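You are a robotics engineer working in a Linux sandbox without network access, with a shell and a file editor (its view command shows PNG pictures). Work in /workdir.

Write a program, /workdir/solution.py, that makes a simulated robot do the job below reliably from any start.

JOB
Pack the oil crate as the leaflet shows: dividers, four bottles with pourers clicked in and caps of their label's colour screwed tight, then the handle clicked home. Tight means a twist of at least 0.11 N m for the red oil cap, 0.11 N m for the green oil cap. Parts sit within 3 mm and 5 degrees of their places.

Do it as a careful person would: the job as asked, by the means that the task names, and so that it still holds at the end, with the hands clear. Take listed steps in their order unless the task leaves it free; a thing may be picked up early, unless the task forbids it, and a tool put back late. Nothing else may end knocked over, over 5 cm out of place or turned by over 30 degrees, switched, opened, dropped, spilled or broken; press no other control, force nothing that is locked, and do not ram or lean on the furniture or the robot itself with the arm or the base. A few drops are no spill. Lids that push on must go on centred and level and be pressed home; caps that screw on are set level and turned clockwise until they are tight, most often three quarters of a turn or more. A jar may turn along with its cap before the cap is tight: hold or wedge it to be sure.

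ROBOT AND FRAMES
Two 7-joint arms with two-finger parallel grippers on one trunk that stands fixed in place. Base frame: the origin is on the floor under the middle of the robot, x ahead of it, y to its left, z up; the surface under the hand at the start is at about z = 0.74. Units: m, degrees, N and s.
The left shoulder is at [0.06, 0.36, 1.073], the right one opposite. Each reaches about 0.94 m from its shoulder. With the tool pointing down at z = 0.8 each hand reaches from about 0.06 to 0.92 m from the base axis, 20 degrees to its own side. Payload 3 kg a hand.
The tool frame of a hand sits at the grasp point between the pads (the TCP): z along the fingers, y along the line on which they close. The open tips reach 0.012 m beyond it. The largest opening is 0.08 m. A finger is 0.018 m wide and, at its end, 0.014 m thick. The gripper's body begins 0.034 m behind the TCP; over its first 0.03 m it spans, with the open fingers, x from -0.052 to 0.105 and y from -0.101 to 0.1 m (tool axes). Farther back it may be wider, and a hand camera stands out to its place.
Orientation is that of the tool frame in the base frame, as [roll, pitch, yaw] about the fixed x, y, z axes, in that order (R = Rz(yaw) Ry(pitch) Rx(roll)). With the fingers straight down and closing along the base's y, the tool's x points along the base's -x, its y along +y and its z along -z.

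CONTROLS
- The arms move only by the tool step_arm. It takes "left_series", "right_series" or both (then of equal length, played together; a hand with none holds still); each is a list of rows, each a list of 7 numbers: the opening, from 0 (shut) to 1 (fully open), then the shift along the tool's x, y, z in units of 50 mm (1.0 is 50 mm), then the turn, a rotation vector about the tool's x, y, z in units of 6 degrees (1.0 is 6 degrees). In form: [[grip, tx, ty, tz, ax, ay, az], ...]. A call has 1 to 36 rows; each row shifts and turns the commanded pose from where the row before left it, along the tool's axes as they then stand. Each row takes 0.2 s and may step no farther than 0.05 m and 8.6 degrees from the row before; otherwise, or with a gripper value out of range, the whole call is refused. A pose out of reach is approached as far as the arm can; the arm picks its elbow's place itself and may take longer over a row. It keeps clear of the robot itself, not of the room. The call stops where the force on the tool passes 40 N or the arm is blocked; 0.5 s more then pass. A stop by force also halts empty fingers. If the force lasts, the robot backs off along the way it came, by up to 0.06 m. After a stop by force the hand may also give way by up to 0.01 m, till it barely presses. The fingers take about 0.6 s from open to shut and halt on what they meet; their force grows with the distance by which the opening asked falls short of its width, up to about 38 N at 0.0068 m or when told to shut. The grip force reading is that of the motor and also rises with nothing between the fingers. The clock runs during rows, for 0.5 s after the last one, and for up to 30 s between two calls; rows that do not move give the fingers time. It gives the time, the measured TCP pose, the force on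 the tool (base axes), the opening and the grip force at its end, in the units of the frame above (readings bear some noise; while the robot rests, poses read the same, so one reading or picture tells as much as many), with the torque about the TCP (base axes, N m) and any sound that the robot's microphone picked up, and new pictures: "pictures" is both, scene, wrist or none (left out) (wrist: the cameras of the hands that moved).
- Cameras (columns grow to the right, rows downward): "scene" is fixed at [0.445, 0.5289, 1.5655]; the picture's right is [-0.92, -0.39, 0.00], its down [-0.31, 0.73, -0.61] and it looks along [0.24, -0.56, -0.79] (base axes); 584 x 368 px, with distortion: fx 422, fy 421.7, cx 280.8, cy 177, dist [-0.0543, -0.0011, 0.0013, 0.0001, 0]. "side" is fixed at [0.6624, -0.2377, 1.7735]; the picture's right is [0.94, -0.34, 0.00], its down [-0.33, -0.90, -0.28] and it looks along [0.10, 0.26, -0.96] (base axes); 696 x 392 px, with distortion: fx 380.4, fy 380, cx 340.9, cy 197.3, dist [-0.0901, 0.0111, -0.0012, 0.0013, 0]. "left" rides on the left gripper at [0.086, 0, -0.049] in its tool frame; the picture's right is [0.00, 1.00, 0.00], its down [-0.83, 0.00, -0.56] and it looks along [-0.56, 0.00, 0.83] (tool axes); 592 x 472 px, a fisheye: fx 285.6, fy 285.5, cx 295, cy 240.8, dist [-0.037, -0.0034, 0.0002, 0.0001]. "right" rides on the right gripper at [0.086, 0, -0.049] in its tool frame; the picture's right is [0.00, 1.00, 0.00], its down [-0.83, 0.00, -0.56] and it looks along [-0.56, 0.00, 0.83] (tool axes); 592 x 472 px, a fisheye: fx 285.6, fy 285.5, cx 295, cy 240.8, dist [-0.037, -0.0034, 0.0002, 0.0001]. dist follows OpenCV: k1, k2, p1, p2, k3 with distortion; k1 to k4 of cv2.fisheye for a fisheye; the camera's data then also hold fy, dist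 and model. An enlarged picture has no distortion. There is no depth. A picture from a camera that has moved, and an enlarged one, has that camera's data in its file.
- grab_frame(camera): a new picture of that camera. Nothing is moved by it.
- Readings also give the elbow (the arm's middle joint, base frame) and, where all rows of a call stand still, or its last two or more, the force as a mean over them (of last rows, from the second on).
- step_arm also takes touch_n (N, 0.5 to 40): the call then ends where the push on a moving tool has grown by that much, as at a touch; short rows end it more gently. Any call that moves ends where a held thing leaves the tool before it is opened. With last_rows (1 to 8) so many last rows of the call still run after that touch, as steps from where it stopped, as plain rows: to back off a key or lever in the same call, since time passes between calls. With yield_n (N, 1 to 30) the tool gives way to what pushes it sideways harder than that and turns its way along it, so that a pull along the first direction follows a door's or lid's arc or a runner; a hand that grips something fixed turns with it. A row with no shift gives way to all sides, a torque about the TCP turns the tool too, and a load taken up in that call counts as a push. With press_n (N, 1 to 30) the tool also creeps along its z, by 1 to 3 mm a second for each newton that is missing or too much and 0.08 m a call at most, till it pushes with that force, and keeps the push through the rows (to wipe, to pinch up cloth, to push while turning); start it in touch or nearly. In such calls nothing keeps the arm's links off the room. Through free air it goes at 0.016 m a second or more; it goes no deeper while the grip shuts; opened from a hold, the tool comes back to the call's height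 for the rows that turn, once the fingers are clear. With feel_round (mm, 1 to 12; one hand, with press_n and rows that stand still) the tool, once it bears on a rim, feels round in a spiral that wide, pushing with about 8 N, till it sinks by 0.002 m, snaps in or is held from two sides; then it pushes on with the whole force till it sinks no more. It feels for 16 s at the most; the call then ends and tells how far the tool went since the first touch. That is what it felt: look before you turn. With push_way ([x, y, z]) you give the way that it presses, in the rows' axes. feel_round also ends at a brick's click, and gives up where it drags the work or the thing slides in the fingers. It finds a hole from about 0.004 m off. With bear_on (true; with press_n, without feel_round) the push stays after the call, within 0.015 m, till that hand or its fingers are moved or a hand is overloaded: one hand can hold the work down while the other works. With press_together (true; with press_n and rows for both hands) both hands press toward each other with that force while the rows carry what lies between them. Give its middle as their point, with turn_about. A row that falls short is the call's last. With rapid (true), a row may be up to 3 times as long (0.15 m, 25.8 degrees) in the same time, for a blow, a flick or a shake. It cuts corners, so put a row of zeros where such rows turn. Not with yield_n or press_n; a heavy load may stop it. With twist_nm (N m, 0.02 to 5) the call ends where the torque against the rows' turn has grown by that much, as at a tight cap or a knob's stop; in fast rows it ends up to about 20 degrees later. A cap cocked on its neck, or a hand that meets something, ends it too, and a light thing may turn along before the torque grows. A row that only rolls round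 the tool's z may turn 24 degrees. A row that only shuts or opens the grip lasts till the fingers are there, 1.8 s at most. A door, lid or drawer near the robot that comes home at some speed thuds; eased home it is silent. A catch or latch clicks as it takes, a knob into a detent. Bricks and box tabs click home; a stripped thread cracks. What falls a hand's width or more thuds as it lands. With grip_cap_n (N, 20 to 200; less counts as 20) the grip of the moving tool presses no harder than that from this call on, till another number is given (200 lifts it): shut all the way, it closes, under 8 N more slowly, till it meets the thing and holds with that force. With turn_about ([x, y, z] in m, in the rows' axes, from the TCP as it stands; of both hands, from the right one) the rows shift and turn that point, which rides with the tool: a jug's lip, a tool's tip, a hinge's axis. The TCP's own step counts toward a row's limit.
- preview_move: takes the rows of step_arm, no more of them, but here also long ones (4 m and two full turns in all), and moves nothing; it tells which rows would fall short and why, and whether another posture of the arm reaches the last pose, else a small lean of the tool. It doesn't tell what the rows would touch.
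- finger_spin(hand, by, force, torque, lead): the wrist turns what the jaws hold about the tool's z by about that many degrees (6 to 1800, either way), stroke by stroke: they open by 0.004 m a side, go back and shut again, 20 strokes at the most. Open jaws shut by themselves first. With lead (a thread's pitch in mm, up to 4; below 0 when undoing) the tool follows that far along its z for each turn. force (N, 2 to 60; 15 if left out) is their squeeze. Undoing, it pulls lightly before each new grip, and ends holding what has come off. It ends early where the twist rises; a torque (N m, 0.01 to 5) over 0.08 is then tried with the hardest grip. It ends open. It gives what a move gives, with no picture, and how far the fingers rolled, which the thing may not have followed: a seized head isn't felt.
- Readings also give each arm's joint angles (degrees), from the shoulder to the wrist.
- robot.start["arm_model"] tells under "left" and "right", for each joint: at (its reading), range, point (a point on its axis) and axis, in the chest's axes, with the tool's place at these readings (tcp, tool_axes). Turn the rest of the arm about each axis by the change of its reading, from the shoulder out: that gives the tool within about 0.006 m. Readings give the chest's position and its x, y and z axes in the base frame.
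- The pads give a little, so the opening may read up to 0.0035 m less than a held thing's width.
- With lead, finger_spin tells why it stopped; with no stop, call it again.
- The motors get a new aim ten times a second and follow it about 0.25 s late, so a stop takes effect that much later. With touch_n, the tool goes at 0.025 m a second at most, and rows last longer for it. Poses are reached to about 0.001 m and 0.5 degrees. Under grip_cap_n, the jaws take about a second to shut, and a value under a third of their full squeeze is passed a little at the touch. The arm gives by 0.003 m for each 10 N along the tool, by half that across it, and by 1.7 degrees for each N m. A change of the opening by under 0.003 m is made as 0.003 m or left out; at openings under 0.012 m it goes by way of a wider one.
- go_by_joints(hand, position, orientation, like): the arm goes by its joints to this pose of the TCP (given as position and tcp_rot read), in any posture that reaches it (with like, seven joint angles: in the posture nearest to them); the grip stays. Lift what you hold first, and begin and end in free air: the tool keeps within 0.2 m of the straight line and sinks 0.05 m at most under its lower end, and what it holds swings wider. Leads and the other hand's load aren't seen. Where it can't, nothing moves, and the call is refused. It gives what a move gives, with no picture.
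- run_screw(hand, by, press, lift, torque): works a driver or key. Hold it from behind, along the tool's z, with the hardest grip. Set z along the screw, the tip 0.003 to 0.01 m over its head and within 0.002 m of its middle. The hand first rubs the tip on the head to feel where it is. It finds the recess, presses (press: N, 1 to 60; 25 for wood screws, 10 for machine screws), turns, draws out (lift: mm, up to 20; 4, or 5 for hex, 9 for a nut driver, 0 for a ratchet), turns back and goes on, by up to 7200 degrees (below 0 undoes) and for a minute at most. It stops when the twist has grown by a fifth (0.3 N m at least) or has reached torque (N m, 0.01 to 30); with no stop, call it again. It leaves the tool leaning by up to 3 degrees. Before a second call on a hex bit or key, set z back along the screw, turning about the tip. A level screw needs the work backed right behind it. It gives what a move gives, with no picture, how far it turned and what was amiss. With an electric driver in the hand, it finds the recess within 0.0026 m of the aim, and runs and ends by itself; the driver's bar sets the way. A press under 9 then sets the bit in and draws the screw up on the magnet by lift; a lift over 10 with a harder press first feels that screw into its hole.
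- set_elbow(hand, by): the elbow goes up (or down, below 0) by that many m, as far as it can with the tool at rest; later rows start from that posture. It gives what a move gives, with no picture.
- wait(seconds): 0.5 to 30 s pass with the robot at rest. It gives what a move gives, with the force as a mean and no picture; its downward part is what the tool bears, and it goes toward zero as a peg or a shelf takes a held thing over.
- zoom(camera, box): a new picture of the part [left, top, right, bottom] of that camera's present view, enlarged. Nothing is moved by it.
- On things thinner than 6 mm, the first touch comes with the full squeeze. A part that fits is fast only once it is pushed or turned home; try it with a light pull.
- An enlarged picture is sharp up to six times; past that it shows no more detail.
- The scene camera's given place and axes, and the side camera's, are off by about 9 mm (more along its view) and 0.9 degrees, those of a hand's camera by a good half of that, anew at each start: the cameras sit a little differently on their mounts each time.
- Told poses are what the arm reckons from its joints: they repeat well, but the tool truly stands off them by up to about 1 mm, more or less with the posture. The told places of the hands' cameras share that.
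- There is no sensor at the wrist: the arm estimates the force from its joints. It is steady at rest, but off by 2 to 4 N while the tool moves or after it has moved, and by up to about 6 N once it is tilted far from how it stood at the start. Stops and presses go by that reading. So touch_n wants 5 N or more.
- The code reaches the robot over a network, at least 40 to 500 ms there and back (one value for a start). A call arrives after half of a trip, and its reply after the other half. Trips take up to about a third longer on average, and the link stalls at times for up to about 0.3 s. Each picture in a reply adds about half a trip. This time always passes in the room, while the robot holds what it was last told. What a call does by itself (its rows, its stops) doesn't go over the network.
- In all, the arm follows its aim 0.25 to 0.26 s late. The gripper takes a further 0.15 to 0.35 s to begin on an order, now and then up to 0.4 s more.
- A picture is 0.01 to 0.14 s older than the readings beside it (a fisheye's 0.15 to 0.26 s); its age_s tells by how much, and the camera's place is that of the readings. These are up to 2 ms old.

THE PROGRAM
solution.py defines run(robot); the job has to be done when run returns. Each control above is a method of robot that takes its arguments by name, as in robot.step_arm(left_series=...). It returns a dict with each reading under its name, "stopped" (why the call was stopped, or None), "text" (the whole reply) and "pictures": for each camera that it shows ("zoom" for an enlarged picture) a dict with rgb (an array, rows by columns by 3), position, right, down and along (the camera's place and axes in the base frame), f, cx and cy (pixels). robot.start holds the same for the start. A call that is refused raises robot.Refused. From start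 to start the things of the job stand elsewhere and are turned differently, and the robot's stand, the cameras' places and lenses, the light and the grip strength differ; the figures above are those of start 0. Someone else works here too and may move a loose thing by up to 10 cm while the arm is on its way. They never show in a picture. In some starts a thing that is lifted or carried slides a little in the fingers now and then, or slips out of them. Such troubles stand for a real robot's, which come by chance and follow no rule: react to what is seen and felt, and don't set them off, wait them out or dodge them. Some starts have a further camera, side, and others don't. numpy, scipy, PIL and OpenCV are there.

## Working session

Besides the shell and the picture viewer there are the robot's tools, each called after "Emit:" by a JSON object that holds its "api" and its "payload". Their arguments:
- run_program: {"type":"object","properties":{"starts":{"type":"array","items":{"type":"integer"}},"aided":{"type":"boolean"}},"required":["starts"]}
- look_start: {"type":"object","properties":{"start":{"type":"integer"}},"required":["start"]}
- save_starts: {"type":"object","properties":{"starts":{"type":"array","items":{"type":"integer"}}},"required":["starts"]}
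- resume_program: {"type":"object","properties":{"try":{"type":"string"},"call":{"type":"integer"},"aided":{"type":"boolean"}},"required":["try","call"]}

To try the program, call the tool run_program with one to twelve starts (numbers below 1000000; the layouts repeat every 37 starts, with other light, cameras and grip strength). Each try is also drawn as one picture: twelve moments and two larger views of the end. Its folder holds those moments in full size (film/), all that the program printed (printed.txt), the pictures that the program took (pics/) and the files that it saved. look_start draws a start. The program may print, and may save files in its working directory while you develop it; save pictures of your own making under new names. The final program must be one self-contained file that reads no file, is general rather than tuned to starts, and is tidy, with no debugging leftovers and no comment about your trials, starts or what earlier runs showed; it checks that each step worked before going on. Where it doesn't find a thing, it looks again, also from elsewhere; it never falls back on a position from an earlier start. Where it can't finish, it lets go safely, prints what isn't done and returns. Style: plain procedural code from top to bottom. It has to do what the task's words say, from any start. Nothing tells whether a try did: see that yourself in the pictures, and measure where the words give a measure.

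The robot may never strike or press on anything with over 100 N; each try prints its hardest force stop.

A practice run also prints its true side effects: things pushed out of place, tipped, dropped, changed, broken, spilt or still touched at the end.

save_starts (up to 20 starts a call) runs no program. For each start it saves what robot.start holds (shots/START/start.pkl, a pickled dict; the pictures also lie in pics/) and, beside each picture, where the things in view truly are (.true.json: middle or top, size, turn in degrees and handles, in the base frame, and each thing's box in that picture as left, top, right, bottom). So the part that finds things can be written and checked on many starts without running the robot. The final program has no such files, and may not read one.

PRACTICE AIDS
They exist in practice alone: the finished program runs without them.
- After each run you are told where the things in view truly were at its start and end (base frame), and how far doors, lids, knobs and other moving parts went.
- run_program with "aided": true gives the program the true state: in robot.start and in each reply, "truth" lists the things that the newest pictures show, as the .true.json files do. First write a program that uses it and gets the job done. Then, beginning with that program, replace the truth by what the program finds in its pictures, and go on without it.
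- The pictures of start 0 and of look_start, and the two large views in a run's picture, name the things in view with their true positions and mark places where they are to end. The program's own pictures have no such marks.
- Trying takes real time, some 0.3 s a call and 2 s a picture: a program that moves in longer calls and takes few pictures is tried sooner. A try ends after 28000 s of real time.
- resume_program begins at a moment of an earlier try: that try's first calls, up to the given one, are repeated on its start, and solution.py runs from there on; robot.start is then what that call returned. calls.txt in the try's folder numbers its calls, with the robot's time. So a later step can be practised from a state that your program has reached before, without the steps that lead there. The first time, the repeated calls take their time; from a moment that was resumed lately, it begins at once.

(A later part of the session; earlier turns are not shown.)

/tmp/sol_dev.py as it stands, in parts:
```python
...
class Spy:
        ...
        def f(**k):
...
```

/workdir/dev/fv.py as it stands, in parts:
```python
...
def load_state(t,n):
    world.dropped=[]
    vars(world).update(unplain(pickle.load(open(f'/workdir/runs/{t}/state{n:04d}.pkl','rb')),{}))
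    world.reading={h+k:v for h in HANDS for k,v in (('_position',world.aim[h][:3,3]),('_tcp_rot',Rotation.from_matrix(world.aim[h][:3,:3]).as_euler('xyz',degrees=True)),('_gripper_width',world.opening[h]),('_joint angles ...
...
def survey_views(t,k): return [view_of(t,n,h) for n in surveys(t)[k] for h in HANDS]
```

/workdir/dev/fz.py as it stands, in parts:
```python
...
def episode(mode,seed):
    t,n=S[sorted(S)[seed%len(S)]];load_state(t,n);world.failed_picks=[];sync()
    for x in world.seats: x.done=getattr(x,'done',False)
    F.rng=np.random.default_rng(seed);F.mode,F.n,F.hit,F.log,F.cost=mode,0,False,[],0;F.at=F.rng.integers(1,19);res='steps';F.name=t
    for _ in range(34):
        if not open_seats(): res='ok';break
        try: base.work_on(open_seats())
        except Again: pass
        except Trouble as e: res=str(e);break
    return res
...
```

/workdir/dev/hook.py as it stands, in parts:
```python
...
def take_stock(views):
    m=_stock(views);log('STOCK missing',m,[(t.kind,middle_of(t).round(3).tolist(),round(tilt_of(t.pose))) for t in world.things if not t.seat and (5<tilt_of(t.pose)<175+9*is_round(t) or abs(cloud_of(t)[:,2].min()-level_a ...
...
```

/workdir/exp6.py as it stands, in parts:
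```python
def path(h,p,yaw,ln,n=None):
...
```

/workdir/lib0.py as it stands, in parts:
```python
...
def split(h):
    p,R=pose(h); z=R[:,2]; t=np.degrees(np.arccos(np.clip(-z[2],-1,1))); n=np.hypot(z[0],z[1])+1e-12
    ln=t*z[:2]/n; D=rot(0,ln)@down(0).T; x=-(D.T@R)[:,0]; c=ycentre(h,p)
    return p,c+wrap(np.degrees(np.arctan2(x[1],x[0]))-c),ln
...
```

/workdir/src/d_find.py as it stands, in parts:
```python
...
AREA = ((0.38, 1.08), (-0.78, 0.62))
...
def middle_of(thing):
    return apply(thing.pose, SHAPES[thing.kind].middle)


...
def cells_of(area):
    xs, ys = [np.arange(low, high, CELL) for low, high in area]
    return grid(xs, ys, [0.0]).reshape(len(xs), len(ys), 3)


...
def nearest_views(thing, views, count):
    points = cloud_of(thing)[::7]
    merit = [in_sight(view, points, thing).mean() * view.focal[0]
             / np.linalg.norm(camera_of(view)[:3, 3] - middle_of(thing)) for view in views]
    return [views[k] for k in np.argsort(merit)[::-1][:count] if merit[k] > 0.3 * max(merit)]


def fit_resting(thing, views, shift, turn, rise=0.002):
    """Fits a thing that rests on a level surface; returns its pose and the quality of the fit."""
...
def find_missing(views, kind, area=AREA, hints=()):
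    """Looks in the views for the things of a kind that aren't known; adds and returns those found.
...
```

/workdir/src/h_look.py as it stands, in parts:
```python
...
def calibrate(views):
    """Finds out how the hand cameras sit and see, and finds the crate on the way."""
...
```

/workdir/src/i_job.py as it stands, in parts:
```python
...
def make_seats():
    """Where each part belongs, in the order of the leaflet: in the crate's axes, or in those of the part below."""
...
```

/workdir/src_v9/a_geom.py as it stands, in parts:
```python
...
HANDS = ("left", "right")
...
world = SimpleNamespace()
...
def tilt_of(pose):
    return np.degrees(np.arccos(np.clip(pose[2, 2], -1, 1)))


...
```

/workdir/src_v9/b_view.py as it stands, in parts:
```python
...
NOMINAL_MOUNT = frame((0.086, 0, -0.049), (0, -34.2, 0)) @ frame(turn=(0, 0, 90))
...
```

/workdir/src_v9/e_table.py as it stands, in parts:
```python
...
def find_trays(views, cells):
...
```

```bash
cd /workdir/dev && sed -i 's/load_state(t,n);world.failed_picks=\[\];sync()/load_state(t,n);world.failed_picks=[];world.dropped=[];sync()/' fz.py && cat > t59.py <<'E'
from fv import *
import os
runs=sorted(x.split('/')[-1] for p in ('058','060','061') for x in glob.glob(f'/workdir/runs/{p}_start*') if os.path.isdir(x))
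for t in runs[int(sys.argv[1])::2]:
    st=min(int(f[-8:-4]) for f in glob.glob(f'/workdir/runs/{t}/state*'))
    load_state(t,st);old=[(x.kind,middle_of(x),tilt_of(x.pose)) for x in world.things]
    world.mount={h:NOMINAL_MOUNT.copy() for h in HANDS};world.wood={h:np.zeros(3,np.float32) for h in HANDS}
    world.things,world.trays,world.stands,world.crate=[],[],[],None;world.seats=make_seats();world.dropped=[]
    vs=survey_views(t,0);t0=time.process_time();calibrate(vs);m=take_stock(vs)
    bad=[]
    for x in world.things:
        o=min([o for o in old if o[0]==x.kind],key=lambda o:np.linalg.norm(o[1]-middle_of(x)))
        d=np.linalg.norm(o[1]-middle_of(x))
        if d>.002 or abs(o[2]-tilt_of(x.pose))>2: bad.append((x.kind,round(d*1e3,1),round(tilt_of(x.pose))))
    h=[x for x in world.things if x.kind=='handle']
    q=h and fit_resting(h[0],nearest_views(h[0],vs,4),0,0)[1]
    print(t,st,'%.0fs'%(time.process_time()-t0),m,bad,'handle q %.2f'%(q or 0),flush=True)
E
export OMP_NUM_THREADS=1 OPENBLAS_NUM_THREADS=1
(timeout 550 python t59.py 0 > /tmp/o0.txt 2>&1 &) ; timeout 550 python t59.py 1 > /tmp/o1.txt 2>&1; sleep 10; cat /tmp/o0.txt /tmp/o1.txt
```

```text
058_start121 10 48s [] [] handle q 0.63
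058_start123 7 27s [] [] handle q 0.65
058_start125 7 23s [] [] handle q 0.63
058_start127 7 22s [] [] handle q 0.57
058_start129 10 50s [] [('pourer', np.float64(3.7), 112)] handle q 0.54
058_start131 7 24s [] [] handle q 0.69
060_start145 7 23s [] [] handle q 0.62
060_start147 7 24s [] [] handle q 0.67
060_start149 7 31s [] [] handle q 0.67
060_start151 7 22s [] [] handle q 0.64
060_start153 7 23s [] [] handle q 0.66
060_start155 7 26s [] [] handle q 0.61
061_start157 7 29s [] [] handle q 0.61
061_start159 7 37s [] [] handle q 0.73
061_start161 7 33s [] [] handle q 0.66
058_start122 7 38s [] [] handle q 0.72
058_start124 7 26s [] [] handle q 0.63
058_start126 7 23s [] [] handle q 0.64
058_start128 7 22s [] [] handle q 0.64
058_start130 7 22s [] [] handle q 0.68
058_start132 7 27s [] [] handle q 0.71
060_start146 7 26s [] [] handle q 0.72
060_start148 7 23s [] [] handle q 0.65
060_start150 7 24s [] [] handle q 0.74
060_start152 10 26s [] [('pourer', np.float64(2.6), 112)] handle q 0.64
060_start154 11 33s [] [('pourer', np.float64(1.1), 64)] handle q 0.70
060_start156 7 24s [] [] handle q 0.70
061_start158 11 25s [] [] handle q 0.68
061_start160 7 27s [] [] handle q 0.76
061_start162 7 36s [] [] handle q 0.67
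061_start164 7 37s [] [] handle q 0.66
```

```bash
cd /workdir/dev && cat > t60.py <<'E'
from fv import *
import os
seen={}
for x in sorted(glob.glob('/workdir/runs/0[3-6]*_start*')):
    t=x.split('/')[-1]
    if os.path.isdir(x) and t[:3] not in('058','060','061') and os.path.exists(x+'/pics/001_left.png') and os.path.exists(x+'/pics/005_right.png') and os.path.exists(x+'/pics/001_right.png'): seen[t.split('start')[1]]=t
runs=sorted(seen.values());print(len(runs))
for t in runs[int(sys.argv[1])::2]:
    world.mount={h:NOMINAL_MOUNT.copy() for h in HANDS};world.wood={h:np.zeros(3,np.float32) for h in HANDS}
    world.things,world.trays,world.stands,world.crate=[],[],[],None;world.seats=make_seats();world.dropped=[]
    try:
        vs=survey_views(t,0);t0=time.process_time();calibrate(vs)
        world.trays = find_trays(vs, cells_of(AREA))
        for k in ('red bottle','green bottle'): find_missing(vs,k)
        import base
        Q=[];_acc=base.accept
        def acc(fits,least):
            Q[:]=list(fits);return _acc(fits,least)
        base.accept=acc;h=find_missing(vs,'handle');base.accept=_acc
        print(t,'%.0fs'%(time.process_time()-t0),len(h),[(round(float(q),2),round(tilt_of(x.pose))) for x,q in sorted([y for y in Q if y[0]],key=lambda y:-y[1])[:3]],flush=True)
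    except Exception as e: print(t,'ERR',e)
E
export OMP_NUM_THREADS=1 OPENBLAS_NUM_THREADS=1
(timeout 560 python t60.py 0 > /tmp/o0.txt 2>&1 &) ; timeout 560 python t60.py 1 > /tmp/o1.txt 2>&1; sleep 5; cat /tmp/o0.txt /tmp/o1.txt | awk '{print $4,$5,$1,$2,$3,$6,$7}' | sort | head -30; cat /tmp/o0.txt /tmp/o1.txt | wc -l; head -1 /tmp/o0.txt
```

```text
  0    
  0    
2
0
```

```bash
cd /workdir && cat src/d_find.py
```

```text
# ---------------------------------------------------------------- finding things

CELL = 0.002
AREA = ((0.38, 1.08), (-0.78, 0.62))

# For each kind, the usual ways for it to rest: its turn, the period of its yaw, and telling cuts (height, tint).
RESTS = {
    "crate": [((0, 0, 0), 180, [(0.057, "pine"), (0.05, "brass")])],
    "red bottle": [((0, 0, 0), 180, [(0.124, "glass"), (0.045, "red")])],
    "green bottle": [((0, 0, 0), 180, [(0.124, "glass"), (0.045, "green")])],
    "handle": [((0, 0, 0), 180, [(0.15, "walnut"), (0.11, "walnut"), (0.06, "walnut")]),
               ((180, 0, 0), 180, [(0.15, "walnut"), (0.1, "walnut"), (0.01, "walnut")]),
               ((0, 90, 0), 360, [(0.129, "walnut"), (0.08, "walnut"), (0.003, "walnut")]),
               ((90, 0, 0), 360, [(0.009, "walnut")])],
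    "divider": [((roll, 0, 0), 180, [(0.052, "pine"), (0.035, "pine")]) for roll in (0, 180)],
    "red cap": [((0, 0, 0), 0, [(0.026, "red")]), ((0, 90, 0), 360, [(0.016, "red")])],
    "green cap": [((0, 0, 0), 0, [(0.026, "green")]), ((0, 90, 0), 360, [(0.016, "green")])],
    "pourer": [((0, tilt, 0), 360 * (tilt > 0), [(0.0105, "white")]) for tilt in (0, 64, 90, 112)],
}
COUNTS = {"crate": 1, "red bottle": 2, "green bottle": 2, "handle": 1, "divider": 2,
          "red cap": 2, "green cap": 2, "pourer": 4}

# The quality of a fit from which on a thing counts as still there, as newly found, and as needing no better fit.
FAIR_FIT = {"crate": 0.45, "bottle": 0.33, "handle": 0.35, "divider": 0.38, "cap": 0.38, "pourer": 0.4}
GOOD_FIT = {"crate": 0.45, "bottle": 0.35, "handle": 0.5, "divider": 0.5, "cap": 0.55, "pourer": 0.55}
CLEAR_FIT = {"crate": 0.72, "bottle": 0.45, "handle": 0.55, "divider": 0.65, "cap": 0.7, "pourer": 0.7}


def family(thing):
    return thing.kind.split()[-1]


def middle_of(thing):
    return apply(thing.pose, SHAPES[thing.kind].middle)


def cloud_of(thing):
    return apply(thing.pose, SHAPES[thing.kind].cloud)


def resting(kind, turn):
    """The pose of a kind that rests on z = 0 with this turn, its middle over the origin."""
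    pose = frame(turn=turn)
    middle = apply(pose, SHAPES[kind].middle)
    return shifted(pose, (-middle[0], -middle[1], -apply(pose, SHAPES[kind].cloud)[:, 2].min()))


def cells_of(area):
    xs, ys = [np.arange(low, high, CELL) for low, high in area]
    return grid(xs, ys, [0.0]).reshape(len(xs), len(ys), 3)


def layer(views, cells, tint, height):
    """The mean likeness to a tint over the views in a level cut through the room, and the weight of those views."""
    total, weights = np.zeros(cells.shape[:2], np.float32), np.zeros(cells.shape[:2], np.float32)
    coarse = cells[::4, ::4] + height * UP

    def spread_out(values):
        to_fine = np.array([[0.25, 0, 0], [0, 0.25, 0]])
        return cv2.warpAffine(values.astype(np.float32), to_fine, total.shape[::-1],
                              flags=cv2.INTER_LINEAR | cv2.WARP_INVERSE_MAP, borderMode=cv2.BORDER_REPLICATE)

    for view in views:
        rays = apply(inverse(view.tool), coarse) - world.mount[view.hand][:3, 3]
        spots = project(view, coarse)
        clear = in_picture(view, spots) & (rays[..., 2] > -0.85 * rays[..., 0])
        weight = spread_out(clear / (1 + (np.linalg.norm(rays, axis=-1) / 0.4) ** 4))
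        total += weight * cv2.remap(tint_map(view, tint), spread_out(spots), None, cv2.INTER_LINEAR)
        weights += weight
    return total / (weights + 0.1), weights


def stencil(kind, pose, height, tint):
    """A kernel that favours the tint in a cut through the thing, and disfavours it round about."""
    model = SHAPES[kind]
    reach = span(np.linalg.norm(model.high - model.low) / 2 + 0.016, CELL)
    points = apply(inverse(pose), grid(reach, reach, [height]))
    inside, solid = np.zeros(len(points), bool), np.zeros(len(points), bool)
    for part in model.solids:
        within = depth_in(part, points) > 0
        solid |= within
        inside |= within & (part.tint == tint)
    inside, solid = [mask.reshape(len(reach), -1).astype(np.uint8) for mask in (inside, solid)]
    if kind == "crate":
        solid = cv2.morphologyEx(solid, cv2.MORPH_CLOSE, np.ones((55, 55), np.uint8), borderValue=0)
    distance = cv2.distanceTransform(1 - solid, cv2.DIST_L2, 3) * CELL
    around = (distance > 0.005) & (distance < 0.014)
    return (inside / inside.sum() - 0.8 * around / around.sum()).astype(np.float32)


def guesses(kind, views, area, limit):
    """Likely poses of a kind, grouped by place, best first."""
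    cells = cells_of(area)
    maps = []
    for turn, period, cuts in RESTS[kind]:
        rest = resting(kind, turn)
        layers = [(layer(views, cells, tint, TABLE + 0.003 + height)[0], stencil(kind, rest, height, tint))
                  for height, tint in cuts]
        yaws = np.arange(0, period, 6 if kind in ("crate", "divider", "handle") else 20) if period else [0]
        best, best_yaw = np.full(cells.shape[:2], -1.0), np.zeros(cells.shape[:2])
        for yaw in yaws:
            score = 0
            for likeness, kernel in layers:
                spin = cv2.getRotationMatrix2D(((len(kernel) - 1) / 2,) * 2, float(yaw), 1)
                match = cv2.filter2D(likeness, -1, cv2.warpAffine(kernel, spin, kernel.shape))
                score = score + np.log(np.maximum(match, 0) + 0.05)
            score = np.exp(score / len(layers)) - 0.05
            best_yaw[score > best] = yaw
            best = np.maximum(best, score)
        maps.append((rest, best, best_yaw))
    behind_trays = cells[..., 0] > max((tray[0, 3] + TRAY_HALF[0] + 0.01 for tray in world.trays), default=np.inf)
    one_place = {"handle": 0.06, "crate": 0.03, "divider": 0.03}.get(kind, 0.016)
    for _ in range(limit):
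        overall = np.max([best for _, best, _ in maps], axis=0)
        top = np.unravel_index((overall * np.where(behind_trays, 0.3, 1)).argmax(), overall.shape)
        if overall[top] < 0.08:
            return
        near = np.linalg.norm(cells - cells[top], axis=2) < one_place
        poses = []
        for rest, best, best_yaw in maps:
            peak = np.unravel_index((best * near).argmax(), near.shape)
            if best[peak] > 0.6 * overall[top]:
                poses.append(upright(*cells[peak][:2], level_at(cells[peak]), best_yaw[peak]) @ rest)
            best[near] = 0
        yield poses


def is_round(thing):
    return family(thing) in ("cap", "pourer")


def nearest_views(thing, views, count):
    points = cloud_of(thing)[::7]
    merit = [in_sight(view, points, thing).mean() * view.focal[0]
             / np.linalg.norm(camera_of(view)[:3, 3] - middle_of(thing)) for view in views]
    return [views[k] for k in np.argsort(merit)[::-1][:count] if merit[k] > 0.3 * max(merit)]


def fit_resting(thing, views, shift, turn, rise=0.002):
    """Fits a thing that rests on a level surface; returns its pose and the quality of the fit."""
    slant = slant_of(thing.pose)
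    turn = 0 if is_round(thing) and slant < 10 else turn
    sway = 6 if thing.kind == "divider" and slant < 20 and not thing.seat else 0
    pivot = upright(*middle_of(thing) - (0.022 * UP if sway else 0), yaw_of(thing.pose))
    ranges, spreads = (shift, shift, 0, sway * (len(views) < 3), 0, turn), (0.005, 0.005, rise, sway / 3, 0, turn)
    pose, quality, count = fit_pose(thing, views, ranges, spreads, pivot)
    return pose, quality * min(1, count / 30)


def is_inside_another(thing):
    core = middle_of(thing) + 0.5 * (cloud_of(thing) - middle_of(thing))
    return any((depth_in(SHAPES[other.kind].hull, apply(inverse(other.pose), core)) > 0).mean() > 0.25
               for other in world.things)


def turned_in_place(kind, pose, turn):
    """The pose after a turn about the thing's middle, in its own axes."""
    return pose @ frame(SHAPES[kind].middle, turn) @ frame(-SHAPES[kind].middle)


def look_alikes(kind, pose):
    """The poses that a guess can't tell from its own."""
    if "bottle" in kind:
        turns = [(0, 0, 45), (0, 0, 90), (0, 0, 135)]
    elif slant_of(pose) > 20:
        turns = [180 * pose[2, :3]]
    else:
        turns = [(180, 0, 0)] * (kind.split()[-1] in ("cap", "pourer", "handle"))
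    return [pose] + [turned_in_place(kind, pose, turn) for turn in turns]


def judge(kind, poses, views):
    """Fits each guess at one place, and returns the best as a thing with the quality of its fit."""
    best, best_quality = None, -1
    for pose in poses:
        thing = Thing(kind, pose)
        if is_inside_another(thing):
            continue
        turn = 8 if kind in ("crate", "divider", "handle") else 25
        thing.pose, quality = fit_resting(thing, nearest_views(thing, views, 4), 0.008, turn)
        quality += 0.04 * (tilt_of(pose) < 10 and is_round(thing))
        if quality > best_quality and not is_inside_another(thing):
            best, best_quality = thing, quality
    return best, best_quality


def resting_fits(views, kind, area, hints):
    """Things of a kind that rest in a usual way, or as hinted, each with the quality of its fit."""
    for pose in hints:
        yield judge(kind, [pose], views)
    for poses in guesses(kind, views, area, 2 * missing_count(kind) + 5):
        yield judge(kind, [alike for pose in poses for alike in look_alikes(kind, pose)], views)


def unexplained(view, tints):
    """A copy of the view in which the known things speak neither for these tints nor much against them."""
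    maps = {tint: tint_map(view, tint).copy() for tint in tints}
    for thing in world.things:
        for solid in SHAPES[thing.kind].solids:
            spots = project(view, apply(pose_in(thing, view), solid.corners))
            for likeness in maps.values():
                cv2.fillConvexPoly(likeness, cv2.convexHull(spots.astype(np.int32)), 0.25)
    return amended(view, maps=maps)


def likely_places(views, model, area, limit):
    """Places above the table where a patch of the model's main tint stands out, best first."""
    cells, heights = cells_of(area), TABLE + np.arange(0.005, 0.13, 0.01)
    patch = (min(12, int(model.high[2] / 2 / CELL)),) * 2
    layers = [layer(views, cells, model.main_tint, height)[0] for height in heights]
    merit = np.array([cv2.blur(cut, patch) - 0.8 * cv2.blur(cut, (6 * patch[0],) * 2) for cut in layers])
    for _ in range(limit):
        level, *top = np.unravel_index(merit.argmax(), merit.shape)
        yield cells[tuple(top)] + heights[level] * UP
        merit[:, np.linalg.norm(cells - cells[tuple(top)], axis=2) < 0.06] = -1


def silhouette_scores(model, views, poses, gap):
    """For many poses at once: how well the tints show just inside the model's contours, and not just outside."""
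    pick = np.flatnonzero(model.tints != "any")[::len(model.points) // (150 if model.smooth.any() else 60)]
    points, faces = model.points[pick], [face[pick] for face in model.faces]
    outward = gap * sum(faces) / np.linalg.norm(sum(faces), axis=1)[:, None]
    sides = [np.c_[points + side * outward, np.ones(len(points))].astype(np.float32) for side in (-1, 1)]
    scores = []
    for view in views:
        seen = (inverse(camera_of(view)) @ poses)[:, :3].astype(np.float32)
        eyes = -np.einsum("nij,ni->nj", seen[:, :, :3], seen[:, :, 3])
        first, second = [eyes @ face.T > (points * face).sum(1) for face in faces]
        for tint, likeness in view.maps.items():
            rows, columns = np.nonzero((first != second) & (model.tints[pick] == tint))
            spots = [pixels(view, (side @ seen.swapaxes(1, 2))[rows, columns])[:, ::-1] for side in sides]
            last = np.array(likeness.shape) - 1
            inner, outer = [likeness[tuple(np.rint(spot).astype(int).clip(0, last).T)] for spot in spots]
            total = np.bincount(rows, inner * (1 - 0.8 * outer), len(poses))
            scores.append(total / (np.bincount(rows, minlength=len(poses)) + 1))
    lowest = (poses[:, 2, :3] @ model.cloud[::5].T).min(1) + poses[:, 2, 3]
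    return np.mean(scores, axis=0) * ramp(lowest - TABLE, -0.02, -0.003)


def breed_pose(model, views, place):
    """The best pose of a model at a place and its score, bred from random ones by ever smaller changes."""
    dice, count, brood = np.random.default_rng(0), 6000, 20
    points = model.points[model.tints == model.main_tint]
    anchors = points.mean(0) + 0.8 * dice.random((count, 1)) ** 2 * (dice.choice(points, count) - points.mean(0))
    turns = Rotation.from_quat(dice.normal(size=(count, 4)))
    poses = frames(dice.normal(place, 0.008, (count, 3)) - turns.apply(anchors), turns)
    scores = silhouette_scores(model, views, poses, 0.007)
    for kept, spread in zip((200, 120, 80, 60, 40, 30, 20, 20), np.geomspace(1, 0.2, 8)):
        poses = np.repeat(poses[np.argsort(-scores)[:kept]], brood, axis=0)
        changes = spread * dice.normal(size=(len(poses), 6))
        changes[::brood] = 0
        nudges = frames(model.middle + 0.006 * changes[:, :3], Rotation.from_rotvec(0.2 * changes[:, 3:]))
        poses = poses @ nudges @ frame(-model.middle)
        scores = silhouette_scores(model, views, poses, 0.002 + 0.005 * spread)
        best = scores.reshape(kept, brood).argmax(1) + brood * np.arange(kept)
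        poses, scores = poses[best], scores[best]
    return poses[scores.argmax()], scores.max()


def fit_freely(thing, views):
    """Fits a thing that may lie or lean in any way; returns the quality of the fit, less a handicap."""
    spin = 0 if is_round(thing) else 1
    wide = [(0.016, 0.016, 0.016, 0, 0, 0), (0, 0, 0, 14, 8, 12)] if thing.kind == "handle" else []
    for ranges in wide + [(0.005, 0.005, 0.005, 0, 0, 0), (0, 0, 0, 8, 8, 12 * spin), (0,) * 6]:
        pivot = thing.pose @ frame(SHAPES[thing.kind].middle)
        thing.pose, quality, count = fit_pose(thing, views, ranges, (0.005, 0.005, 0.005, 5, 5, 5 * spin), pivot)
    return quality * min(1, count / 30) - 0.06


def is_supported(thing):
    """Tells whether a thing lies on the table or on a known thing, and not in the air."""
    points = cloud_of(thing)
    others = cKDTree(np.vstack([cloud_of(other) for other in world.things]))
    return points[:, 2].min() < TABLE + 0.022 or others.query(points)[0].min() < 0.008


def best_of(rated, count):
    return [item for item, _ in sorted(rated, key=lambda both: -both[1])[:count]]


def fallen_fits(views, kind, area, hints):
    """Things of a kind that lie or lean in any way, or about as hinted, each with the quality of its fit."""
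    model = SHAPES[kind]
    masked = [unexplained(view, set(model.tints) - {"any"}) for view in views]
    bred = [breed_pose(model, nearest_views(Thing(kind, frame(place - model.middle)), masked, 5) or masked, place)
            for place in likely_places(masked, model, area, 8)]
    poses = list(hints)
    for pose in best_of(bred, 3):
        poses += look_alikes(kind, pose) if "bottle" in kind else [pose, turned_in_place(kind, pose, (180, 0, 0))]
    for pose in poses:
        thing = Thing(kind, pose)
        yield thing, fit_freely(thing, nearest_views(thing, views, 5)) * is_supported(thing)


def area_around(place, reach):
    return [(middle - reach, middle + reach) for middle in place[:2]]


def missing_count(kind):
    return COUNTS[kind] - sum(thing.kind == kind for thing in world.things)


def accept(fits, least):
    """Adds the best of the fits to the known things, as far as such things are missing; returns those added."""
    known = len(world.things)
    for thing, quality in sorted(fits, key=lambda fit: -fit[1]):
        if thing and quality > least[family(thing)] and missing_count(thing.kind) and not is_inside_another(thing):
            world.things.append(thing)
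    return world.things[known:]


def find_missing(views, kind, area=AREA, hints=()):
    """Looks in the views for the things of a kind that aren't known; adds and returns those found.

    A big part that fits a usual rest only fairly may in truth have fallen, so the better fit decides.
    """
    known, fits = len(world.things), []
    for fit in resting_fits(views, kind, area, hints) if missing_count(kind) else ():
        fits.append(fit)
        accept([fit], CLEAR_FIT)
        if not missing_count(kind):
            break
    if kind.split()[-1] in ("cap", "pourer"):
        accept(fits, GOOD_FIT)
    if missing_count(kind) and kind != "crate":
        near_misses = [(thing.pose, quality) for thing, quality in fits if thing and thing not in world.things]
        fits += fallen_fits(views, kind, area, [*hints, *best_of(near_misses, 3)])
    accept(fits, GOOD_FIT)
    return world.things[known:]
```

```bash
cd /workdir && ls runs/063_start166/pics | head -20; ls runs/063_start166/pics | wc -l; ls runs/058_start123/pics | head -16; ls -d runs/0[4-6]*_start* | grep -v png | sed 's/_start.*//' | uniq -c | tr '\n' ' '
```

```text
000_left.json
000_left.png
000_right.json
000_right.png
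000_scene.json
000_scene.png
000_side.json
000_side.png
003_left.json
003_left.png
003_right.json
003_right.png
005_left.json
005_left.png
005_right.json
005_right.png
006_left.json
006_left.png
006_right.json
006_right.png
314
000_left.json
000_left.png
000_right.json
000_right.png
000_scene.json
000_scene.png
000_side.json
000_side.png
003_left.json
003_left.png
003_right.json
003_right.png
005_left.json
005_left.png
005_right.json
005_right.png
      1 runs/040       4 runs/041      10 runs/042       1 runs/043       1 runs/044       1 runs/045      12 runs/046       1 runs/047       1 runs/048       1 runs/049       1 runs/050       1 runs/051      10 runs/052       3 runs/053       1 runs/054       1 runs/055       1 runs/056      10 runs/057      12 runs/058      12 runs/059      12 runs/060       8 runs/061       1 runs/062      12 runs/063       1 runs/064       1 runs/065       2 runs/066       1 runs/067       1 runs/068 
```

```bash
cd /workdir/dev && sed -i "s#and os.path.exists(x+'/pics/001_left.png') and os.path.exists(x+'/pics/005_right.png') and os.path.exists(x+'/pics/001_right.png')#and os.path.exists(x+'/pics/003_left.png') and os.path.exists(x+'/pics/003_right.png') and len(surveys(t)[0])==5#" t60.py
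export OMP_NUM_THREADS=1 OPENBLAS_NUM_THREADS=1
(timeout 560 python t60.py 0 > /tmp/o0.txt 2>&1 &) ; timeout 560 python t60.py 1 > /tmp/o1.txt 2>&1; sleep 10; cat /tmp/o0.txt /tmp/o1.txt | awk '{print $4,$5,$1,$2,$3,$6,$7}' | sort | head -24; cat /tmp/o0.txt /tmp/o1.txt | wc -l; head -1 /tmp/o0.txt
```

```text
  98    
  98    
[(0.56, 0), 046_start64 13s 1 (0.24, 90)]
[(0.56, 0)] 036_start15 15s 1  
[(0.56, 0)] 053_start57 12s 1  
[(0.57, 0)] 053_start71 11s 1  
[(0.59, 0)] 041_start51 12s 1  
[(0.6, 0)] 035_start34 14s 1  
[(0.6, 0)] 053_start86 11s 1  
[(0.6, 0)] 057_start120 13s 1  
[(0.61, 0)] 033_start27 13s 1  
[(0.61, 0)] 035_start29 15s 1  
[(0.61, 0)] 036_start19 15s 1  
[(0.62, 0)] 035_start28 15s 1  
[(0.62, 0)] 035_start35 14s 1  
[(0.62, 0)] 042_start61 12s 1  
[(0.62, 0)] 052_start75 12s 1  
[(0.62, 0)] 052_start85 12s 1  
[(0.63, 0)] 035_start32 16s 1  
[(0.63, 0)] 038_start2 12s 1  
[(0.63, 0)] 041_start44 12s 1  
[(0.63, 0)] 042_start60 13s 1  
[(0.63, 0)] 046_start62 12s 1  
[(0.63, 0)] 046_start69 13s 1  
82
98
```

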